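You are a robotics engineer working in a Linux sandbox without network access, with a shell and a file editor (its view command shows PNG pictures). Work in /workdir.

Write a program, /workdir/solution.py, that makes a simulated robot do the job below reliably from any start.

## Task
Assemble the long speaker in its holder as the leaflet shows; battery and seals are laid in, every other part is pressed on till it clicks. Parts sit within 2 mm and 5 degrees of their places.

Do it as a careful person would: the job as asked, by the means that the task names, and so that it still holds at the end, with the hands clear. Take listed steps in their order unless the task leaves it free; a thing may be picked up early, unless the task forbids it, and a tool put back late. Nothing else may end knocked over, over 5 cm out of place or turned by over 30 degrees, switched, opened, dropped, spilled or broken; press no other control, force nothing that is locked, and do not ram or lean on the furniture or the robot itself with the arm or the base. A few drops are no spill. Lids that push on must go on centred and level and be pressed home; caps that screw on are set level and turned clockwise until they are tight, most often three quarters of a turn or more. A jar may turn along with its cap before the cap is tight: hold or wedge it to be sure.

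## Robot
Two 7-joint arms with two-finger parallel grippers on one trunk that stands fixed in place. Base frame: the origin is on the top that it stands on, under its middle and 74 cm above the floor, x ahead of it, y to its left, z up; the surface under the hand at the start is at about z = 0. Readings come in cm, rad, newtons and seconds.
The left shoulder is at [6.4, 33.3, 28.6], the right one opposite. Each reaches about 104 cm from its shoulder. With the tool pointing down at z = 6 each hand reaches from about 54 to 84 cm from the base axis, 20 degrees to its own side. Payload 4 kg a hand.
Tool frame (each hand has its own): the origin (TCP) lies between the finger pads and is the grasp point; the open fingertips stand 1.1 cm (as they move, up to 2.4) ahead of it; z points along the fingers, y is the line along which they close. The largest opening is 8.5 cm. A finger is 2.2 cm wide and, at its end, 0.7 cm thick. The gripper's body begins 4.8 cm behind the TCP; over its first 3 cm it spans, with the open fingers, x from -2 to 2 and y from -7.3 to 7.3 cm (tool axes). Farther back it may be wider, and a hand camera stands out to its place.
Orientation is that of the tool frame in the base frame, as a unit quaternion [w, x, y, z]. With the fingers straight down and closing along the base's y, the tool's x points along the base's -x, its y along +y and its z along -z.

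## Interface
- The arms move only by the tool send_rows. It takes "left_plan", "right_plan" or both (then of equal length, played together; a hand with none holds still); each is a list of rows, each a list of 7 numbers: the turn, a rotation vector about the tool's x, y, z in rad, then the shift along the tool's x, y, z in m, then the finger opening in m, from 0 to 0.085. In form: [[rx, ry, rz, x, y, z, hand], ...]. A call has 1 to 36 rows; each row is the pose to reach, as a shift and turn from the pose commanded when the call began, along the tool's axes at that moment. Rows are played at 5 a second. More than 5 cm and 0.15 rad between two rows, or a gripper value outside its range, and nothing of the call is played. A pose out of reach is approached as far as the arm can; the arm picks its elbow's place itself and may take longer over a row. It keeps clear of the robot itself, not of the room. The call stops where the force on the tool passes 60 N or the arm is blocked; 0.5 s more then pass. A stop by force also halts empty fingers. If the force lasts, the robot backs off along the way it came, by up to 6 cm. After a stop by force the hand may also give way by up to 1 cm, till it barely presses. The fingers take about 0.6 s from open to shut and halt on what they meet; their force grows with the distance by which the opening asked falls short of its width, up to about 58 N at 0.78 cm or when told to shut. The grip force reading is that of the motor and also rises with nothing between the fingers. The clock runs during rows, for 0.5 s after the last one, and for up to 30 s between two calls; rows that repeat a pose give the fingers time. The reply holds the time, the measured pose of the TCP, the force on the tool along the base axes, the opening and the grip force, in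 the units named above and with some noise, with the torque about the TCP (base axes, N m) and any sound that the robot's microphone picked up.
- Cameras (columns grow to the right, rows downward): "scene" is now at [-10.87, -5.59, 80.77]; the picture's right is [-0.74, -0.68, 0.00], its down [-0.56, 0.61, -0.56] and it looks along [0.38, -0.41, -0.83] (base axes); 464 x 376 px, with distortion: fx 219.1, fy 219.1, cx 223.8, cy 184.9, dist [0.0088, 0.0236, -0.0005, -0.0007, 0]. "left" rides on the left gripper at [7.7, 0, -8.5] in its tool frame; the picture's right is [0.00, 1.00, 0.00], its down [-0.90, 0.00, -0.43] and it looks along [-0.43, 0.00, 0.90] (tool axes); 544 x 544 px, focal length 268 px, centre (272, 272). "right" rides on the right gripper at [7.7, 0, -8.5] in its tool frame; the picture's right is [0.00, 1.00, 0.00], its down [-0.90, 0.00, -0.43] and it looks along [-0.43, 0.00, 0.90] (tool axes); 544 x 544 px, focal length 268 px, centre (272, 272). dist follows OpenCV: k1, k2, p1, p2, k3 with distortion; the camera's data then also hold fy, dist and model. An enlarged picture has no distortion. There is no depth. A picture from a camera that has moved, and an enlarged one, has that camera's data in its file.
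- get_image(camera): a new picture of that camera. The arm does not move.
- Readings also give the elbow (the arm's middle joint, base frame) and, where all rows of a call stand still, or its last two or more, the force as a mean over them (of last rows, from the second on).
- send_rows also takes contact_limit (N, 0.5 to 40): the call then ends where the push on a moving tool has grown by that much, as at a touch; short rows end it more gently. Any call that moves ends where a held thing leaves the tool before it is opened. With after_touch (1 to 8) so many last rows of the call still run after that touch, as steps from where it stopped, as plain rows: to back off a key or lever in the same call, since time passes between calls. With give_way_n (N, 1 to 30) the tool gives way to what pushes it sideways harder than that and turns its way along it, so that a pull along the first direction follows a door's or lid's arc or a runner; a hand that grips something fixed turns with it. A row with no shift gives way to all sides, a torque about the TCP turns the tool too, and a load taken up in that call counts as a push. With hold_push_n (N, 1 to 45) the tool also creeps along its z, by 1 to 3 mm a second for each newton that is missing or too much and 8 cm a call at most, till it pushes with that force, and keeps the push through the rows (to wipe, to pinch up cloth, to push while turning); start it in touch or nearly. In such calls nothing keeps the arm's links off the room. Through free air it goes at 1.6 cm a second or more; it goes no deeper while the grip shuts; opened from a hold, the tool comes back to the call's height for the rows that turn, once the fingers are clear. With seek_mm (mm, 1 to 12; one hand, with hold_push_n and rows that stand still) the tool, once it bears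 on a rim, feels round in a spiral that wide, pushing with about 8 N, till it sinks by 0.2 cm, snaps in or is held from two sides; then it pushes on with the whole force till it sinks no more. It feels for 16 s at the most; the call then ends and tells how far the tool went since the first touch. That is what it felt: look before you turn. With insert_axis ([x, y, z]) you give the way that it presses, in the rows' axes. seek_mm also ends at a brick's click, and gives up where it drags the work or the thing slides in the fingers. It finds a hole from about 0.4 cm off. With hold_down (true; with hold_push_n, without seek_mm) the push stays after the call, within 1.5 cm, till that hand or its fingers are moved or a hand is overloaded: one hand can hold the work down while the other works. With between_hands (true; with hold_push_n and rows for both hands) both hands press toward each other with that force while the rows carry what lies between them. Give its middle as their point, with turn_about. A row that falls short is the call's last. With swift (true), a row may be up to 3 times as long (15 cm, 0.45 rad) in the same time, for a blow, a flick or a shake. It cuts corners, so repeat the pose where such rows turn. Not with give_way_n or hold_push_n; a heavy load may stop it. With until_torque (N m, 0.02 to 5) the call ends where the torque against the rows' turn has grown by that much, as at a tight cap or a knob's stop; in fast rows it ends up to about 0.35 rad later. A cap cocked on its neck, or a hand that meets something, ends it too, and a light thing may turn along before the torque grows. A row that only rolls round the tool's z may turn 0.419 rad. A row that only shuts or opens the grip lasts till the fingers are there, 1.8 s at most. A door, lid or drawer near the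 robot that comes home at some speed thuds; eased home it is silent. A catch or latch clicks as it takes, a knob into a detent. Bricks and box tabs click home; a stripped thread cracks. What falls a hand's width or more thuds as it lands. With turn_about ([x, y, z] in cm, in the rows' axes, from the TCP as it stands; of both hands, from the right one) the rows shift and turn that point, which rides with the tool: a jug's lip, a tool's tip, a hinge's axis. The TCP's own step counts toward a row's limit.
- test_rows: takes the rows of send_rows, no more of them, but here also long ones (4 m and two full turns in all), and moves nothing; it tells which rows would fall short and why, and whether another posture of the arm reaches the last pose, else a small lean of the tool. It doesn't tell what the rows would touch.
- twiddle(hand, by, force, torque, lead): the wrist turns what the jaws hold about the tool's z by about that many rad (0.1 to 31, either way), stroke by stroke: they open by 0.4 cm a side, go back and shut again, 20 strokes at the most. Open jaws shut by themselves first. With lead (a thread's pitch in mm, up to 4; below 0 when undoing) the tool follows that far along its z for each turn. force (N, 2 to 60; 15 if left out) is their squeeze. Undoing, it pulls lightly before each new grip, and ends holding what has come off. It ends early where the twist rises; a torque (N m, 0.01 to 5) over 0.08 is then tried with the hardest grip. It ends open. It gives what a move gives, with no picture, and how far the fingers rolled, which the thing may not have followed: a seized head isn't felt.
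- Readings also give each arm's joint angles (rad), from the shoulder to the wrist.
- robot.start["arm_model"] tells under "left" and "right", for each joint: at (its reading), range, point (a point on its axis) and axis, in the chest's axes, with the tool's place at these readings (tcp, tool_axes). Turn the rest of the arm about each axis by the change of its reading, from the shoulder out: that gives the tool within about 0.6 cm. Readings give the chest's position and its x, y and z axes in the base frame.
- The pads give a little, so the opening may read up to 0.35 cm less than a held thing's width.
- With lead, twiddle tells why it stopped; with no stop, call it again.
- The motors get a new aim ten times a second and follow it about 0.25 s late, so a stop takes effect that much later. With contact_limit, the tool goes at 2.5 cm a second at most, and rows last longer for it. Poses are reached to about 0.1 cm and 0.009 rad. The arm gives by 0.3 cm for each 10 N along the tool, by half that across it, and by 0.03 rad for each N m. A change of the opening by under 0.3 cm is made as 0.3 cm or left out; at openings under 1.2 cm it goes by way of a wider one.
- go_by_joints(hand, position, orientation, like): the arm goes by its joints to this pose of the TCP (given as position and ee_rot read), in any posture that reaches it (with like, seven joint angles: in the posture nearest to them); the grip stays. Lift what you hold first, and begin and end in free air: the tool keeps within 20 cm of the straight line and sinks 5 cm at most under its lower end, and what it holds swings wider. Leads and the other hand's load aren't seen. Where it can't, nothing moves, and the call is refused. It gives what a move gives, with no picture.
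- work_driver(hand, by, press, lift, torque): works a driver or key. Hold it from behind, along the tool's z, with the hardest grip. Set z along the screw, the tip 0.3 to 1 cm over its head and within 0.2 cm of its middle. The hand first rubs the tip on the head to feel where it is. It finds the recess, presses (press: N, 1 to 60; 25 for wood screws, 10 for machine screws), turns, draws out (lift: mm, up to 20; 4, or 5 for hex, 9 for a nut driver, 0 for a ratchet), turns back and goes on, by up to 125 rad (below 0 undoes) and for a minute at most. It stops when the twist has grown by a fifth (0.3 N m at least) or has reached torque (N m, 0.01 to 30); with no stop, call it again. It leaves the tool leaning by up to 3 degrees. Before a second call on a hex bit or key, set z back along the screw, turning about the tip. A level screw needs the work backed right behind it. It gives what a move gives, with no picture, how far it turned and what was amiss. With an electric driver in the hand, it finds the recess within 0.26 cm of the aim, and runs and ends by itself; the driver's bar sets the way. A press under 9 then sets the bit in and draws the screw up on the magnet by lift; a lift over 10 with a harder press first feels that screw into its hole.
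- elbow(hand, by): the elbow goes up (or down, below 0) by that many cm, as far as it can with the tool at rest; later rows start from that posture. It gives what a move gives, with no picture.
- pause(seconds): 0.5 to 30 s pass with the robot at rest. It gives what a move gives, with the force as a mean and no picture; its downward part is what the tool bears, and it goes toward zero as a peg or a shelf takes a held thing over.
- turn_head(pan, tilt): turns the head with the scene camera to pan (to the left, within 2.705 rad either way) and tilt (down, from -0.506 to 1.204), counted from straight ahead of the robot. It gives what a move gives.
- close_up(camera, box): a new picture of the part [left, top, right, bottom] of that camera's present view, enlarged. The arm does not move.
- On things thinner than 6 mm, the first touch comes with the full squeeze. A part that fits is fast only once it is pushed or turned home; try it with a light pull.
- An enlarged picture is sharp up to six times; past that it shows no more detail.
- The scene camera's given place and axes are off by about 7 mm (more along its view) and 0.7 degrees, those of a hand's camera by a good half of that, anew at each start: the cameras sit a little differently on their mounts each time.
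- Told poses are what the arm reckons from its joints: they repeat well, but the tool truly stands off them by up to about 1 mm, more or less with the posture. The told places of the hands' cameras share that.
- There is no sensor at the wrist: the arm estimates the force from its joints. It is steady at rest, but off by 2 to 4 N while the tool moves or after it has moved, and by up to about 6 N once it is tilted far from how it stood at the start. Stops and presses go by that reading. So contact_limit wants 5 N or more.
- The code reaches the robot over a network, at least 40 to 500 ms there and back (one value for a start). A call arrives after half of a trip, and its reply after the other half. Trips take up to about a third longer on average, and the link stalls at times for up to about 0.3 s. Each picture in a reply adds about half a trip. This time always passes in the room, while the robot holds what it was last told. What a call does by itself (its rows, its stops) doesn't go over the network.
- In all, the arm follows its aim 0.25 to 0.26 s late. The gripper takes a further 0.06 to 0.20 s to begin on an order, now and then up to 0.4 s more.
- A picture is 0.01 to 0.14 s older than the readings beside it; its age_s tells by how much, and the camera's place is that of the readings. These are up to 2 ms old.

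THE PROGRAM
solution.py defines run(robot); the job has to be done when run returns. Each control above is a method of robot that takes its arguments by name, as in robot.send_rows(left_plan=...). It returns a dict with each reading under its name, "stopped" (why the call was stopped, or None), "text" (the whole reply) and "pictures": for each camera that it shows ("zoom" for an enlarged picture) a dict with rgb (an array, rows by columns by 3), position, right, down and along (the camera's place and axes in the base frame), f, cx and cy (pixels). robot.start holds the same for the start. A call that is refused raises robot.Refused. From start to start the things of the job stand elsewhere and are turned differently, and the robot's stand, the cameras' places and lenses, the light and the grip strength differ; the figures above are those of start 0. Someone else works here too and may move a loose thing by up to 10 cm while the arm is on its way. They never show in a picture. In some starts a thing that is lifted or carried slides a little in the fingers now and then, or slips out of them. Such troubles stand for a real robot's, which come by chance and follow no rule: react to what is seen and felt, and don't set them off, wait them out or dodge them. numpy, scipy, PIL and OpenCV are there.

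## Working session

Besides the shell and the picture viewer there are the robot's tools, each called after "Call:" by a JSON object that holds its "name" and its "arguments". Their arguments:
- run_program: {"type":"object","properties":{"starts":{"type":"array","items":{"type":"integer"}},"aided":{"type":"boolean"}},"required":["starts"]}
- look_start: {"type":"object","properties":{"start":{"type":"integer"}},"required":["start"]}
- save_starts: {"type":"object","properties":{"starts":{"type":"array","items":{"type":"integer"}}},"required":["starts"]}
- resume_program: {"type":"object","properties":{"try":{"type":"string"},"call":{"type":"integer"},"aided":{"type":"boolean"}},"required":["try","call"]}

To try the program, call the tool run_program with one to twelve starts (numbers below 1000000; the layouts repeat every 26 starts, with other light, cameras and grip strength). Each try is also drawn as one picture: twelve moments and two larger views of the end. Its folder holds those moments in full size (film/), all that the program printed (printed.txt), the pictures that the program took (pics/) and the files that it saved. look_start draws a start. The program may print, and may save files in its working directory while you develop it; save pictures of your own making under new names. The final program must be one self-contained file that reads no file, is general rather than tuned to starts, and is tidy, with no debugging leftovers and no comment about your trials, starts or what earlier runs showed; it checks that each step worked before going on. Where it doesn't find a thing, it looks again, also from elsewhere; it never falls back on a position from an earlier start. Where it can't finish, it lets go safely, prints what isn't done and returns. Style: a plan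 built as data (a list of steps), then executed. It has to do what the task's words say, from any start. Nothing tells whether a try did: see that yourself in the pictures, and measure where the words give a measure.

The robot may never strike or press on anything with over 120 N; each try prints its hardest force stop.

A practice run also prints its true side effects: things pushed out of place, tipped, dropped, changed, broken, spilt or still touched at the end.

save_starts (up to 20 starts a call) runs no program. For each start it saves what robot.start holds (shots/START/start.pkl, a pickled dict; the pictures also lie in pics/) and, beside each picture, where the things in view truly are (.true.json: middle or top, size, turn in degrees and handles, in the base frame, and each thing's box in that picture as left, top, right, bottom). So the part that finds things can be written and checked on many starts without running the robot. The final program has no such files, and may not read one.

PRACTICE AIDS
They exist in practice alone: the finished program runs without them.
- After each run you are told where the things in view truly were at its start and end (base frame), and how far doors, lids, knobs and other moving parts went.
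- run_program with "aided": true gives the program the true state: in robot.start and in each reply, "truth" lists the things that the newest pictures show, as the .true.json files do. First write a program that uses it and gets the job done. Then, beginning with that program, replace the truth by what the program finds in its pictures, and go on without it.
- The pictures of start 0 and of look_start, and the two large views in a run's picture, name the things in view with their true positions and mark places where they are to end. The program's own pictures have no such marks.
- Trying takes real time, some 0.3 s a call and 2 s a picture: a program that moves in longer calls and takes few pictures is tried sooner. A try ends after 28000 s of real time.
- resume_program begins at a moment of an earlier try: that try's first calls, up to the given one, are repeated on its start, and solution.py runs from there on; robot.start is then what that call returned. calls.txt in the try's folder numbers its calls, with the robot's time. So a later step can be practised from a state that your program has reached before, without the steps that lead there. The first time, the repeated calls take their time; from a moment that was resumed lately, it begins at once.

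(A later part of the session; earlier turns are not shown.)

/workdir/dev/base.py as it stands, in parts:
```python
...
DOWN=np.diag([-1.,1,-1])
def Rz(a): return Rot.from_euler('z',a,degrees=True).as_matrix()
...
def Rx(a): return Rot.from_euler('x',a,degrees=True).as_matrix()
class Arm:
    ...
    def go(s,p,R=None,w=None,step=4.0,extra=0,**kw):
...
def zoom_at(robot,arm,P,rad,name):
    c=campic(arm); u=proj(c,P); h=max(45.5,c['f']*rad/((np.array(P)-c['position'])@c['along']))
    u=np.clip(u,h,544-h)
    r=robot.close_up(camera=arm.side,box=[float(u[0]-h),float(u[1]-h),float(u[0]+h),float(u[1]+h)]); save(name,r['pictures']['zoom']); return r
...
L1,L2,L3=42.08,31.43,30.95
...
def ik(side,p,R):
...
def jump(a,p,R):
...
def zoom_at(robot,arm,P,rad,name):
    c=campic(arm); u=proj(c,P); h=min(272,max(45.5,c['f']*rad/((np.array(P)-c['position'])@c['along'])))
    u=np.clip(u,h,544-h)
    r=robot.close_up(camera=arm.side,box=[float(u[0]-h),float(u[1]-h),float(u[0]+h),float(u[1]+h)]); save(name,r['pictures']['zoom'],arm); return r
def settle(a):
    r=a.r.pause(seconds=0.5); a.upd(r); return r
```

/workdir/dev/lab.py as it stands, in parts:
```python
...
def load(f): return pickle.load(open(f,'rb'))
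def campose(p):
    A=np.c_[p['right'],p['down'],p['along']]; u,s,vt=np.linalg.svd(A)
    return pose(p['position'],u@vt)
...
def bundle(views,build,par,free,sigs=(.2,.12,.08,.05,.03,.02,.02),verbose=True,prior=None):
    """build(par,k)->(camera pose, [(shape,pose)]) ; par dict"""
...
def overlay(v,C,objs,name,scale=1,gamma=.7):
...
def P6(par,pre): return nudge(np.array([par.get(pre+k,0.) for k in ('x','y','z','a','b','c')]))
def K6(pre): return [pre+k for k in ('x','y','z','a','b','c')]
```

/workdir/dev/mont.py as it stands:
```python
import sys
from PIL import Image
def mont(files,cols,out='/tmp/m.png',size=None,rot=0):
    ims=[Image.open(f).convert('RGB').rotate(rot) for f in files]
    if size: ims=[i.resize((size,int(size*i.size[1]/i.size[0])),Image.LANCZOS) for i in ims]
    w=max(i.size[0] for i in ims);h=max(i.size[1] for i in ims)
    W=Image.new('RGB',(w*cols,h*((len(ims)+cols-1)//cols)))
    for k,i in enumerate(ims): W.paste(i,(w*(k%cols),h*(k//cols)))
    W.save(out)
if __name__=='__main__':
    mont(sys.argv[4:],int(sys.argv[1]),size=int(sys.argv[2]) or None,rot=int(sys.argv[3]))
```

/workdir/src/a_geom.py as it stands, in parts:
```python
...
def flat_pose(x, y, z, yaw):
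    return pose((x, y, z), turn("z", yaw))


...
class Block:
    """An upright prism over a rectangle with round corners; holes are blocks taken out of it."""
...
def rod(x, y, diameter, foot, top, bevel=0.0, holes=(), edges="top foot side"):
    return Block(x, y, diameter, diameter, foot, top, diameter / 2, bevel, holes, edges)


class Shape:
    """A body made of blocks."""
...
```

View /tmp/m1.png

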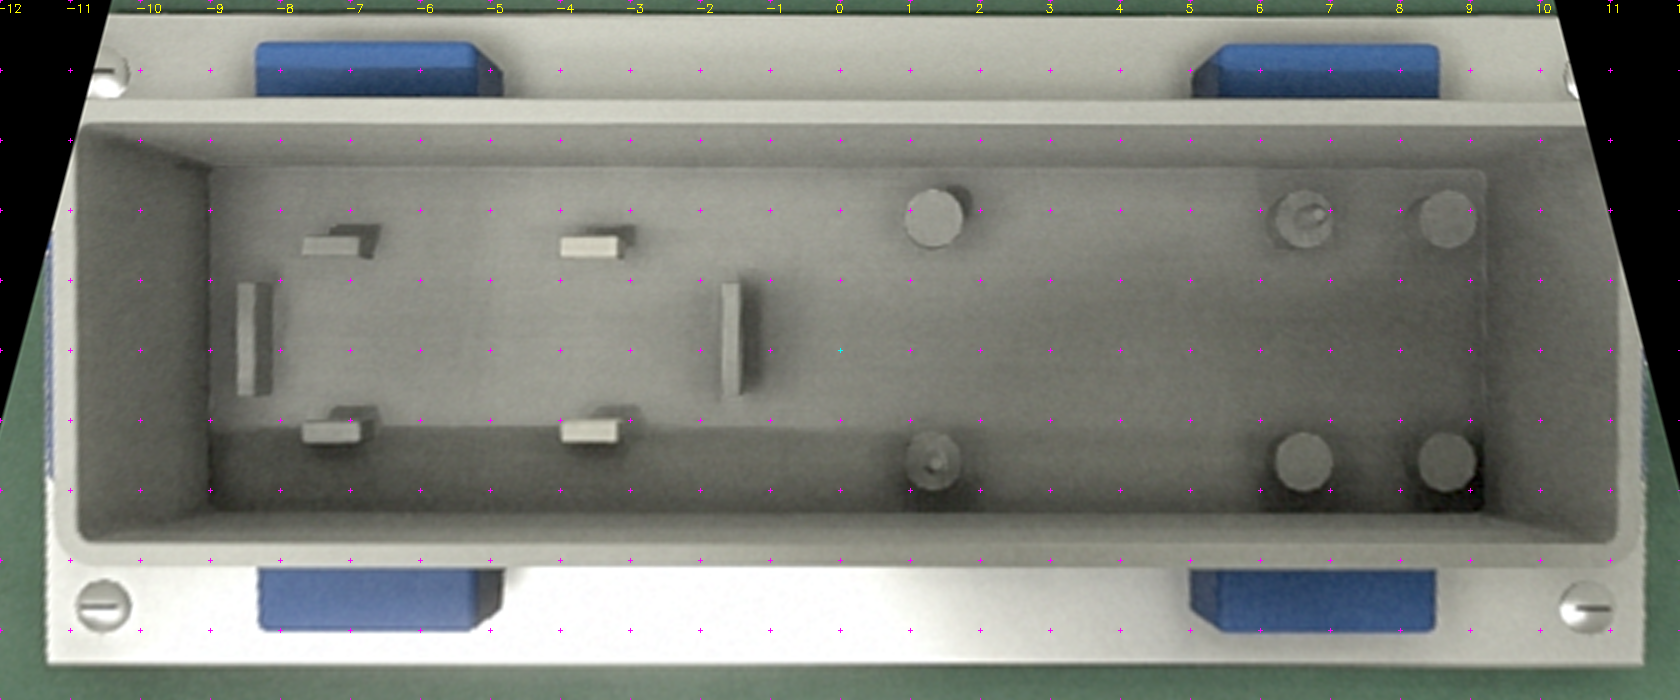

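View /tmp/m.png

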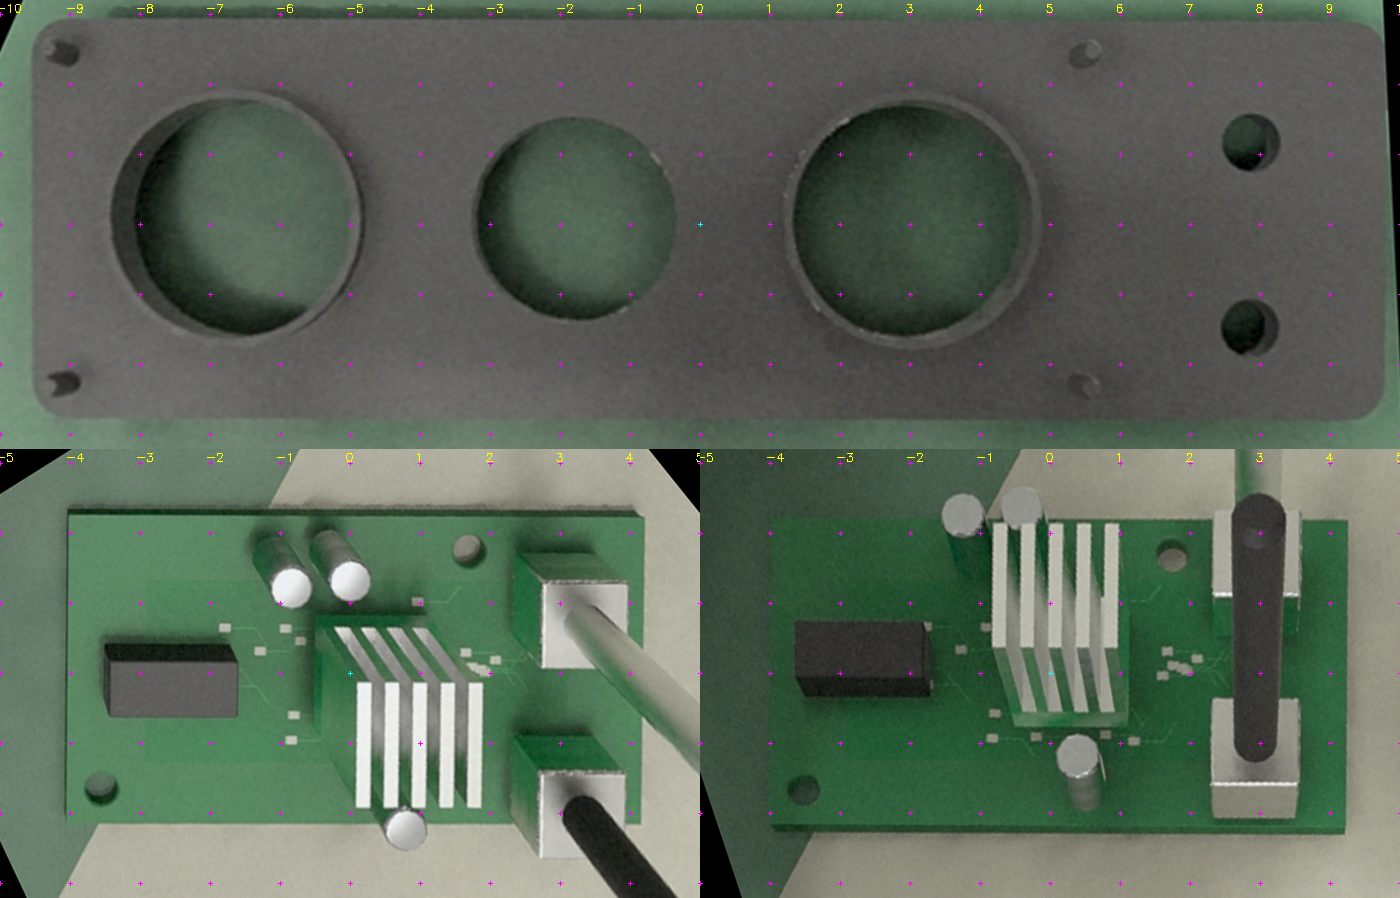

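```bash
cd /workdir/dev; cat > cal3.py <<'EOF'
from lab import *
views=[load(f) for f in sorted(glob.glob('/workdir/runs/006_start16/S*.pkl'))]
NS=len(views)
views+=[load(f) for f in sorted(glob.glob('/workdir/runs/006_start16/T*.pkl'))]
grp=list(range(NS))+[0]*3+[6]*3
par=dict(L=19,W=5.6,wall=.3,r=.5,ri=.2,**{k:0. for k in K6('c')+K6('s')})
par.update(cx=-.116,cy=.231,cz=.511,ca=.001,cb=-.003,sx=.043,sy=-.054)
geo=dict(fl=1.1,r1=-8.6,r2=-1.6,rt=.25,rw=1.6,rz=1.6,l1=-7.3,l2=-3.6,ll=.8,lw=.3,lv=1.35,lz=1.6,wv=1.35,wz=1.6,p1=1.3,p2=6.6,p3=8.65,pv=1.75,pd=.8,pz=1.6,
  bu=6.6,bl=3.0,bv=3.35,bw=1.,bz=2.6,eu=10.05,el=3.,PL=23.6,PW=9.6,Pz=.8,pin=2.1,pind=.16)
par.update(geo)
def shape(p,lvl):
    B=[Block(0,0,p['L'],p['W'],.8,4.8,p['r'],0,(Block(0,0,p['L']-2*p['wall'],p['W']-2*p['wall'],1,4.8,p['ri'],edges='top'),),edges='top')]
    if lvl:
        f=p['fl']
        B+=[Block(p[k],0,p['rt'],p['rw'],f,p['rz'],0,.04,edges='top side') for k in ('r1','r2')]
        for s in (1,-1):
            B+=[Block(p['l1'],s*p['lv'],p['ll'],p['lw'],f,p['lz'],0,.04,edges='top side'),Block(p['l2'],s*p['wv'],p['ll'],p['lw'],f,p['wz'],0,.04)]
            B+=[rod(p[k],s*p['pv'],p['pd'],f,p['pz'],edges='top') for k in ('p1','p2','p3')]
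            B+=[Block(t*p['bu'],s*p['bv'],p['bl'],p['bw'],p['Pz'],p['bz'],0,.15) for t in (1,-1)]
            B+=[Block(s*p['eu'],0,p['bw'],p['el'],p['Pz'],p['bz'],0,.15)]
        B+=[rod(p['p1'],-p['pv'],p['pind'],p['pz'],p['pin'],edges='top'),rod(p['p2'],p['pv'],p['pind'],p['pz'],p['pin'],edges='top')]
        B+=[Block(0,0,p['PL'],p['PW'],0,p['Pz'],edges='top')]
    return Shape(.15,*B)
lvl=0
def build(p):
    sh=shape(p,lvl); T=flat_pose(19,10,0,-np.pi/2)@P6(p,'s')
    return lambda k:(campose(views[k])@P6(p,'c')@P6(p,f'_{grp[k]}'),[(sh,T)])
V=views; views=V[:NS]
par=bundle(views,build,par,K6('c')+['sx','sy','sc'],sigs=(.05,.03,.03))
pickle.dump(par,open('/workdir/dev/cal16.pkl','wb'))
vk=[k for g in range(NS) for k in K6(f'_{g}')]
for k in vk: par[k]=0.
pr={k:(.03 if k[-1] in 'xyz' else .001) for k in vk}
par=bundle(views,build,par,vk,sigs=(.03,.02),prior=pr)
print(np.array([par[k] for k in vk]).reshape(-1,6).std(0))
views=V; lvl=1
par=bundle(views,build,par,list(geo),sigs=(.2,.15,.1,.07,.05,.03,.02))
b=build(par)
mont([overlay(views[k],*b(k),f'/tmp/o{k}.png') for k in (3,7,14,15,16,17)],3)
EOF
time python3 cal3.py
```

```text
rms 0.0159 meanw 0.688 7763 {'cx': -0.119, 'cy': 0.226, 'cz': 0.51, 'ca': 0.0, 'cb': -0.003, 'cc': -0.0, 'sx': 0.043, 'sy': -0.056, 'sc': 0.001}
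rms 0.0116 meanw 0.729 7764 {}
[0.016 0.016 0.019 0.001 0.001 0.001]
rms 0.0153 meanw 0.696 17887 {'fl': 1.25, 'r1': -8.371, 'r2': -1.619, 'rt': 0.256, 'rw': 1.57, 'rz': 1.913, 'l1': -7.197, 'l2': -3.597, 'll': 0.798, 'lw': 0.295, 'lv': 1.291, 'lz': 1.905, 'wv': 1.292, 'wz': 1.905, 'p1': 1.205, 'p2': 6.396, 'p3': 8.398, 'pv': 1.699, 'pd': 0.799, 'pz': 1.835, 'bu': 6.501, 'bl': 2.942, 'bv': 3.416, 'bw': 1.127, 'bz': 2.635, 'eu': 9.762, 'el': 2.919, 'PL': 23.635, 'PW': 9.571, 'Pz': 0.762, 'pin': 2.41, 'pind': 0.134}
real	0m11.983s
user	0m12.665s
sys	0m0.205s
```

View /tmp/m.png

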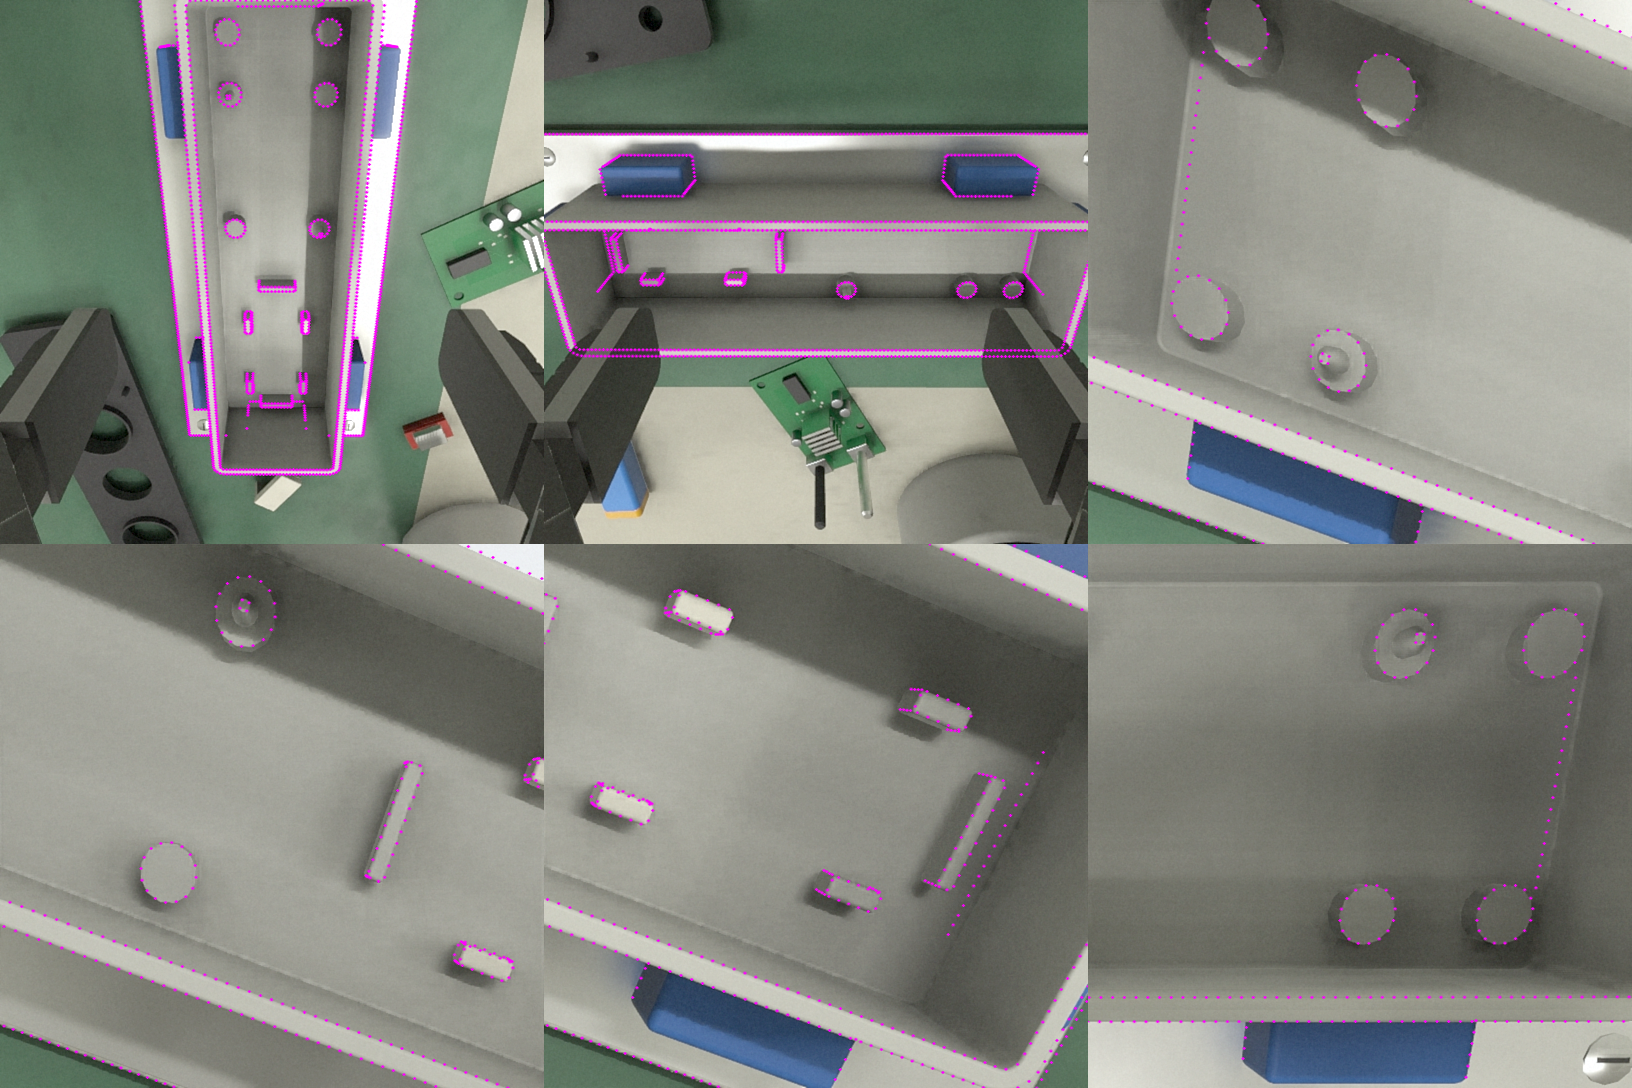

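```bash
cd /workdir/dev; cat > cal4.py <<'EOF'
from lab import *
cal=load('/workdir/dev/cal16.pkl'); R='/workdir/runs/007_start16/'
def fit(name,xyyaw,geo,shape,sigs=(.15,.1,.07,.05,.03,.02,.015),fixed=(),show=(0,1),round_=False):
    views=[load(f) for f in sorted(glob.glob(R+name+'?.pkl'))]
    par=dict(geo); vk=[k for g in range(len(views)) for k in K6(f'_{g}')[:3]]
    for k in vk+['sx','sy','sc']: par[k]=0.
    pr={k:.02 for k in vk}
    def build(p):
        sh=shape(p); T=flat_pose(*xyyaw[:2],0,np.radians(xyyaw[2]))@P6(p,'s')
        return lambda k:(campose(views[k])@P6(cal,'c')@P6(p,f'_{k}'),[(sh,T)])
    print(name,end=' ')
    pf=['sx','sy']+([] if round_ else ['sc'])
    par=bundle(views,build,par,pf,sigs=(.15,.1,.1),verbose=False)
    par=bundle(views,build,par,[k for k in geo if k not in fixed]+pf+vk,sigs=sigs,prior=pr)
    b=build(par); return [overlay(views[k],*b(k),f'/tmp/o{name}{k}.png') for k in show if k<len(views)]
o=[]
o+=fit('board',(7.9,9.9,-152),dict(L=8.2,W=4.4,t=.16,h1=-3.55,h2=1.65,hv=1.7,hd=.45,su=-2.7,sl=1.8,sw=.8,sz_=.66,ku=.3,kl=1.6,kw=1.6,kz=1.55,ft=.18,pu=2.95,pv=1.3,pw=1.15,pz=.8,sd=.6,s1=4.4,s2=4.2,cd=.55,c1u=-1.15,c1v=1.65,c2u=-.35,c2v=1.75,c3u=.5,c3v=-1.65,ch=.95),
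 lambda p:Shape(.08,Block(0,0,p['L'],p['W'],0,p['t'],holes=(rod(p['h1'],-p['hv'],p['hd'],0,p['t'],edges='top'),rod(p['h2'],p['hv'],p['hd'],0,p['t'],edges='top'))),
   Block(p['su'],0,p['sl'],p['sw'],p['t'],p['sz_']),*[Block(p['ku']+i*(p['kl']-p['ft'])/4,0,p['ft'],p['kw'],p['t'],p['kz'],edges='top') for i in range(-2,3)],
   *[Block(p['pu'],s*p['pv'],p['pw'],p['pw'],p['t'],p['pz'],edges='top') for s in (1,-1)],rod(p['pu'],p['pv'],p['sd'],p['pz'],p['s1'],.1,edges='side top'),rod(p['pu'],-p['pv'],p['sd'],p['pz'],p['s2'],.1,edges='side top'),
   *[rod(p[f'c{i}u'],p[f'c{i}v'],p['cd'],p['t'],p['ch'],edges='top') for i in (1,2,3)]),show=(0,1,2))
o+=fit('baffle',(28,23.6,-80),dict(L=19,W=5.6,r=.5,z0=.7,z1=1.1,d1=-6.5,d2=-1.7,d3=3.0,D=3.4,Dc=3.65,zc=1.3,Dm=2.8,su=7.7,sv=1.3,sd=.8,g1=-9.,g2=5.4,gv=2.3,gd=.35,gz=1.7),
 lambda p:Shape(.1,Block(0,0,p['L'],p['W'],p['z0'],p['z1'],p['r'],holes=(rod(p['d1'],0,p['D'],p['z0'],p['z1'],edges='foot'),rod(p['d3'],0,p['D'],p['z0'],p['z1'],edges='foot'),rod(p['d2'],0,p['Dm'],p['z0'],p['z1']),rod(p['su'],p['sv'],p['sd'],p['z0'],p['z1']),rod(p['su'],-p['sv'],p['sd'],p['z0'],p['z1']))),
   *[rod(p[k],0,p['Dc'],p['z1'],p['zc'],holes=(rod(p[k],0,p['D'],p['z1'],p['zc'],edges='top'),)) for k in ('d1','d3')],*[rod(p[k],s*p['gv'],p['gd'],p['z1'],p['gz'],.08) for k in ('g1','g2') for s in (1,-1)]),show=(1,2,3))
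o+=fit('module',(10.5,21.9,-153),dict(L=2.4,W=1.4,z=.7,g=.9,gz=.5,cl=1.6,cw=1.1,cz=1.,cu=0.),
 lambda p:Shape(.05,Block(0,0,p['L'],p['W'],p['gz'],p['z']),*[Block(0,s*(p['W']+p['g'])/4,p['L'],(p['W']-p['g'])/2,0,p['gz'],edges='foot side') for s in (1,-1)],Block(p['cu'],0,p['cl'],p['cw'],p['z'],p['cz'])))
o+=fit('clip',(18.9,26,-34),dict(L=1.4,W=2.9,z=1.3,g=2.3,gz=1.,b=.06),
 lambda p:Shape(.05,Block(0,0,p['L'],p['W'],p['gz'],p['z'],0,p['b'],edges='top side'),*[Block(0,s*(p['W']+p['g'])/4,p['L'],(p['W']-p['g'])/2,0,p['gz'],edges='foot side') for s in (1,-1)]))
o+=fit('battery',(4.3,21.7,-176),dict(L=6.4,W=2.2,z=1.6,b=.25,c=.7),
 lambda p:Shape(.08,Block(0,0,p['L'],p['W'],0,p['z'],p['b'],p['b']),Block(0,0,p['L']-2*p['c'],p['W']-.3,0,p['z'],edges='top')),show=(1,2))
mont(o,4,size=460); os.system('cp /tmp/m.png /tmp/m1.png'); o=[]
o+=fit('grille',(31.4,-3.9,-118),dict(L=15.2,W=5.6,z=1.6,r=.5,f=.4,mz=1.6),
 lambda p:Shape(.1,Block(0,0,p['L'],p['W'],0,p['z'],p['r']),Block(0,0,p['L']-2*p['f'],p['W']-2*p['f'],1,p['mz'],edges='top')),show=(0,1))
o+=fit('disc',(12.9,-10.5,0),dict(D=3.6,z0=.5,z1=.8,d=2.2,z=1.6),lambda p:Shape(.05,rod(0,0,p['D'],p['z0'],p['z1']),rod(0,0,p['d'],p['z1'],p['z'],.08,edges='top side')),round_=True)
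o+=fit('knob',(37.1,-22.3,0),dict(D=2.,z=1.5,b=.1),lambda p:Shape(.05,rod(0,0,p['D'],0,p['z'],p['b'])),round_=True,show=(1,))
o+=fit('button',(31.9,8.,0),dict(D=1.4,z=1.1,b=.1),lambda p:Shape(.05,rod(0,0,p['D'],0,p['z'],p['b'])),round_=True,show=(1,))
o+=fit('seal',(23.1,-17,0),dict(D=4.4,z=.4,d=3.7),lambda p:Shape(.05,rod(0,0,p['D'],0,p['z'],holes=(rod(0,0,p['d'],0,p['z']),))),round_=True,show=(1,))
mont(o,4,size=460)
EOF
time python3 cal4.py
```

```text
board rms 0.0112 meanw 0.612 3456 {'L': 8.287, 'W': 4.474, 't': 0.011, 'h1': -3.596, 'h2': 1.66, 'hv': 1.715, 'hd': 0.485, 'su': -2.688, 'sl': 1.795, 'sw': 0.757, 'sz_': 0.469, 'ku': 0.219, 'kl': 1.646, 'kw': 1.62, 'kz': 1.496, 'ft': 0.194, 'pu': 2.836, 'pv': 1.472, 'pw': 1.208, 'pz': 0.768, 'sd': 0.594, 's1': 4.232, 's2': 4.058, 'cd': 0.569, 'c1u': -1.194, 'c1v': 1.631, 'c2u': -0.394, 'c2v': 1.724, 'c3u': 0.418, 'c3v': -1.7, 'ch': 0.773, 'sx': 0.1, 'sy': -0.004, 'sc': -0.007}
baffle rms 0.0187 meanw 0.599 7665 {'L': 19.009, 'W': 5.618, 'r': 0.542, 'z0': 0.633, 'z1': 1.112, 'd1': -6.628, 'd2': -1.894, 'd3': 2.831, 'D': 3.447, 'Dc': 3.471, 'zc': 1.381, 'Dm': 2.864, 'su': 7.608, 'sv': 1.375, 'sd': 0.677, 'g1': -9.008, 'g2': 5.201, 'gv': 2.3, 'gd': 0.316, 'gz': 1.785, 'sx': 0.068, 'sy': -0.079, 'sc': 0.001}
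module rms 0.0065 meanw 0.69 1012 {'L': 2.385, 'W': 1.387, 'z': 0.581, 'g': 0.883, 'gz': 0.582, 'cl': 1.606, 'cw': 1.147, 'cz': 0.941, 'cu': -0.028, 'sx': 0.131, 'sy': -0.001, 'sc': 0.005}
clip rms 0.0057 meanw 0.712 656 {'L': 1.387, 'W': 2.908, 'z': 1.239, 'g': 2.322, 'gz': 1.0, 'b': -0.025, 'sx': -0.03, 'sy': -0.113, 'sc': 0.003}
battery rms 0.007 meanw 0.58 1139 {'L': 6.483, 'W': 2.213, 'z': 1.644, 'b': 0.362, 'c': 0.821, 'sx': 0.027, 'sy': 0.067, 'sc': -0.008}
grille rms 0.0063 meanw 0.797 4657 {'L': 15.228, 'W': 5.618, 'z': 1.552, 'r': 0.512, 'f': 0.429, 'mz': 1.588, 'sx': 0.077, 'sy': -0.003, 'sc': 0.006}
disc rms 0.0062 meanw 0.592 987 {'D': 3.597, 'z0': 0.493, 'z1': 0.892, 'd': 2.227, 'z': 1.576, 'sx': -0.053, 'sy': -0.094}
knob rms 0.008 meanw 0.603 854 {'D': 1.948, 'z': 1.421, 'b': 0.079, 'sx': -0.046, 'sy': 0.029}
button rms 0.0063 meanw 0.65 793 {'D': 1.406, 'z': 1.059, 'b': 0.052, 'sx': -0.011, 'sy': -0.05}
seal rms 0.0038 meanw 0.792 3061 {'D': 4.416, 'z': 0.394, 'd': 3.712, 'sx': 0.017, 'sy': -0.082}
real	0m19.464s
user	0m21.015s
sys	0m0.188s
```

View /tmp/m1.png

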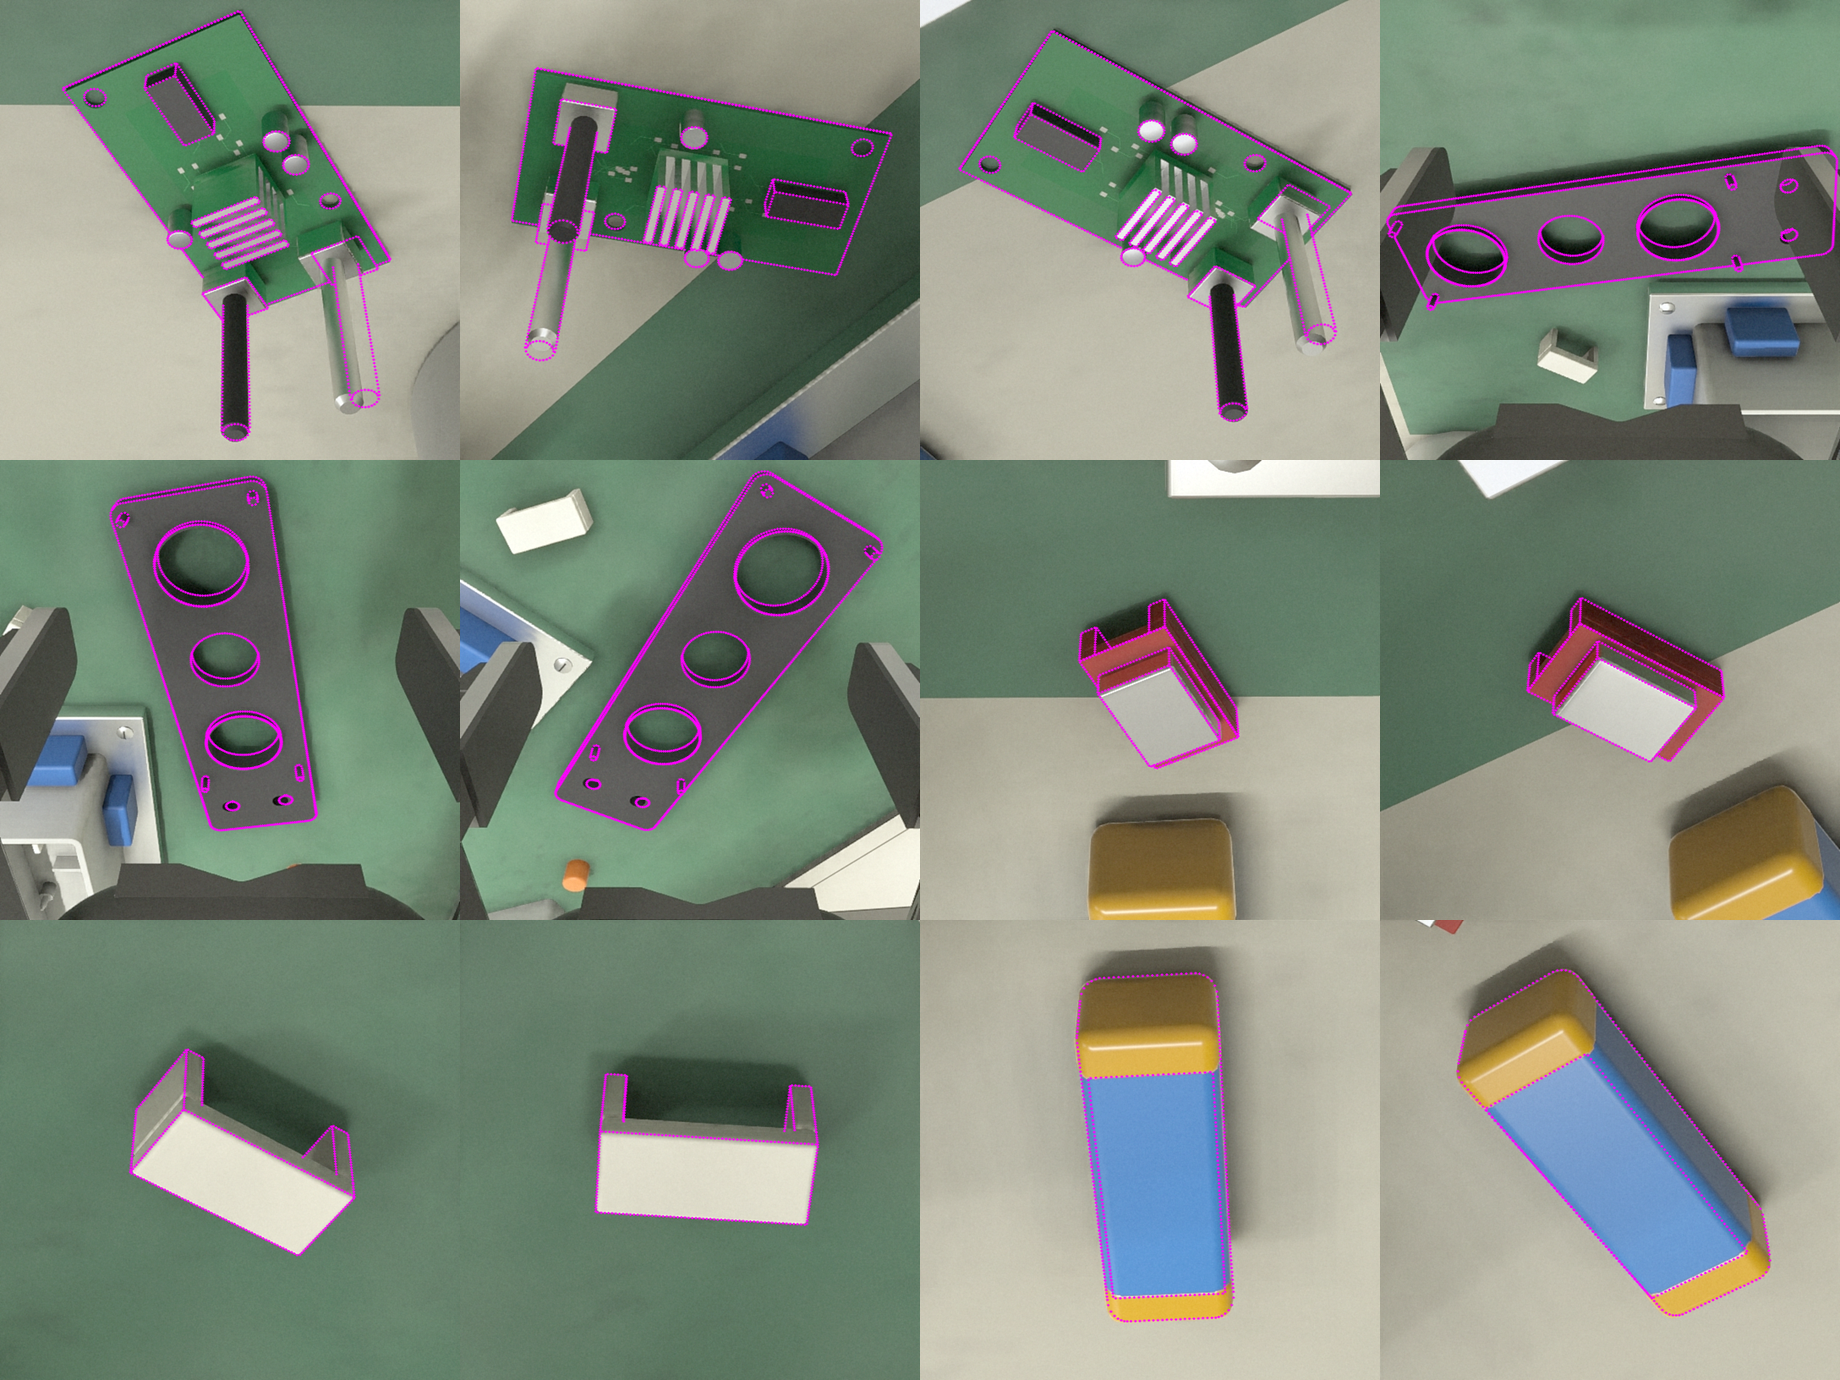

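```bash
cd /workdir/dev; python3 - <<'EOF'
s=open('cal4.py').read()
head=s[:s.index('o=[]')].replace("pf=['sx','sy']","pf=['sx','sy','sz']").replace("vk+['sx','sy','sc']","vk+['sx','sy','sz','sc']")
body='''o=[]
o+=fit('board',(7.98,9.95,-152.4),dict(L=8.2,W=4.4,t=.16,h1=-3.55,h2=1.65,hv=1.7,hd=.48,su=-2.65,sl=1.8,sw=.8,sz_=.6,ku=.22,kl=1.6,kw=1.6,kz=1.6,ft=.19,pu=2.85,pv=1.15,pv2=-1.45,pw=1.2,pz=.9,sd=.6,s1=4.4,s2=4.2,cd=.55,c1u=-1.18,c1v=1.62,c2u=-.39,c2v=1.72,c3u=.42,c3v=-1.68,ch=.9),
 lambda p:Shape(.08,Block(0,0,p['L'],p['W'],0,p['t'],holes=(rod(p['h1'],-p['hv'],p['hd'],0,p['t'],edges='top'),rod(p['h2'],p['hv'],p['hd'],0,p['t'],edges='top'))),
   Block(p['su'],0,p['sl'],p['sw'],p['t'],p['sz_']),*[Block(p['ku']+i*(p['kl']-p['ft'])/4,0,p['ft'],p['kw'],p['t'],p['kz'],edges='top') for i in range(-2,3)],
   *[Block(p['pu'],p[s],p['pw'],p['pw'],p['t'],p['pz'],edges='top') for s in ('pv','pv2')],rod(p['pu'],p['pv'],p['sd'],p['pz'],p['s1'],.1,edges='side top'),rod(p['pu'],p['pv2'],p['sd'],p['pz'],p['s2'],.1,edges='side top'),
   *[rod(p[f'c{i}u'],p[f'c{i}v'],p['cd'],p['t'],p['ch'],edges='top') for i in (1,2,3)]),show=(0,1,2),fixed=('L','W','t'),sigs=(.07,.05,.03,.02,.015,.015))
o+=fit('baffle',(28,23.6,-80),dict(L=19,W=5.6,r=.5,z0=.7,z1=1.1,d1=-6.6,d2=-1.9,d3=2.8,D=3.3,Dc=3.6,zc=1.35,Dm=2.8,su=7.6,sv=1.15,sv2=-1.45,sd=.8,g1=-9.,g2=5.2,gv=2.3,gd=.32,gz=1.7),
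 lambda p:Shape(.1,Block(0,0,p['L'],p['W'],p['z0'],p['z1'],p['r'],holes=(rod(p['d1'],0,p['D'],p['z0'],p['z1'],edges='foot'),rod(p['d3'],0,p['D'],p['z0'],p['z1'],edges='foot'),rod(p['d2'],0,p['Dm'],p['z0'],p['z1']),rod(p['su'],p['sv'],p['sd'],p['z0'],p['z1']),rod(p['su'],p['sv2'],p['sd'],p['z0'],p['z1']))),
   *[rod(p[k],0,p['Dc'],p['z1'],p['zc'],holes=(rod(p[k],0,p['D'],p['z1'],p['zc'],edges='top'),)) for k in ('d1','d3')],*[rod(p[k],s*p['gv'],p['gd'],p['z1'],p['gz'],.08) for k in ('g1','g2') for s in (1,-1)]),show=(1,2,3),fixed=('L','W','gz'),sigs=(.07,.05,.03,.02,.015,.015))
'''
open('cal5.py','w').write(head+body)
EOF
python3 cal5.py; cd ..
```

```text
board rms 0.0069 meanw 0.743 3436 {'h1': -3.602, 'h2': 1.599, 'hv': 1.695, 'hd': 0.467, 'su': -2.695, 'sl': 1.777, 'sw': 0.765, 'sz_': 0.559, 'ku': 0.203, 'kl': 1.637, 'kw': 1.631, 'kz': 1.578, 'ft': 0.193, 'pu': 2.807, 'pv': 1.104, 'pv2': -1.5, 'pw': 1.208, 'pz': 0.848, 'sd': 0.579, 's1': 4.265, 's2': 4.143, 'cd': 0.556, 'c1u': -1.2, 'c1v': 1.595, 'c2u': -0.402, 'c2v': 1.687, 'c3u': 0.393, 'c3v': -1.72, 'ch': 0.861, 'sx': 0.183, 'sy': 0.044, 'sz': 0.036, 'sc': 0.002}
baffle rms 0.0132 meanw 0.634 7704 {'r': 0.545, 'z0': 0.558, 'z1': 1.033, 'd1': -6.588, 'd2': -1.887, 'd3': 2.809, 'D': 3.294, 'Dc': 3.563, 'zc': 1.382, 'Dm': 2.852, 'su': 7.602, 'sv': 1.095, 'sv2': -1.502, 'sd': 0.768, 'g1': -8.992, 'g2': 5.201, 'gv': 2.3, 'gd': 0.32, 'sx': 0.046, 'sy': -0.072, 'sz': 0.114, 'sc': 0.001}
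```

```bash
cd /workdir
cat > dev/e1.py <<'EOF'
def tip(w): return -3.3+np.sqrt(33.05-(w/2-.57)**2)
def run(robot):
    a=Arm(robot,'right'); l=Arm(robot,'left')
    T={}
    for t in robot.start['truth']: T.setdefault(t['name'].split()[-1],[]).append(t)
    RL=np.array([[0,0,1.],[-1,0,0],[0,-1,0]]).T
    jump(l,np.array([42,5,22.]),RL)
    S=np.array([42,-12,32.])
    def show(name,rad,dz=0):
        settle(l); settle(a); r=zoom_at(robot,l,a.mp+a.mR[:,2]*dz,rad,name)
        pickle.dump((a.mp,a.mR,a.rep['right_width']),open(name+'_t.pkl','wb'))
    jump(a,S,Rz(270)@DOWN)
    for w in (.085,.044,.022,0):
        a.go(S,w=w,extra=5); show(f'fin{int(w*1000)}',7.5,-3); print(w,a.rep['right_width'],a.rep['right_grip_force'])
    a.go(S,w=.022,extra=5); show('finz',3.5,0)
    jump(a,S,Rz(180)@DOWN); show('finside',7.5,-3)
    a.go(S,w=.085,extra=3)
    for name,w,ztip,rad,lean in [('driver',4.4,1.5,3.5,0),('disc',2.2,1.0,3,0),('button',1.4,.3,2,0),('knob',2,.4,2,-8),('grille',5.6,.4,8,0),('baffle',5.6,.3,10,0)]:
        t=T[name][0]; c=np.array(t['centre']); yaw=t['yaw'] if rad>5 else 270
        if name=='button': yaw=0
        if rad>5:
            yaw=yaw%180+180
        R=Rz(yaw)@DOWN
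        if lean: R=Rx(-lean)@R
        p=np.array([c[0],c[1],ztip])-R[:,2]*tip(w)
        a.go(a.p*[1,1,0]+[0,0,20]); 
        if jump(a,p+[0,0,14],R) is None: continue
        a.go(p+[0,0,3],w=min(.085,w/100+.015)); a.go(p,step=1,extra=1)
        a.go(p,w=0,extra=4); print(name,a.rep['right_width'],a.rep['right_grip_force'],a.rep['right_wrist_force'])
        a.go(p+[0,0,22]); zoom_at(robot,a,a.mp+a.mR[:,2]*2.5,rad,name+'_hand')
        jump(a,S,Rz(270)@DOWN); show(name+'_side',min(rad,4),2.5)
        jump(a,S,Rx(55)@Rz(270 if rad<5 else 180)@DOWN); show(name+'_under',rad,2.5); 
        if rad>5:
            settle(l); zoom_at(robot,l,a.mp+a.mR[:,2]*3+a.mR[:,0]*(rad-3),3.5,name+'_under2')
        print(name,a.rep['right_width'])
        jump(a,p+[0,0,20],R); a.go(p+[0,0,2]); a.go(p+[0,0,.05],step=1,extra=1); a.go(a.p,w=min(.085,w/100+.015),extra=3); a.go(p+[0,0,14])
EOF
cat dev/base.py dev/e1.py > solution.py
```

```text
(no output)
```

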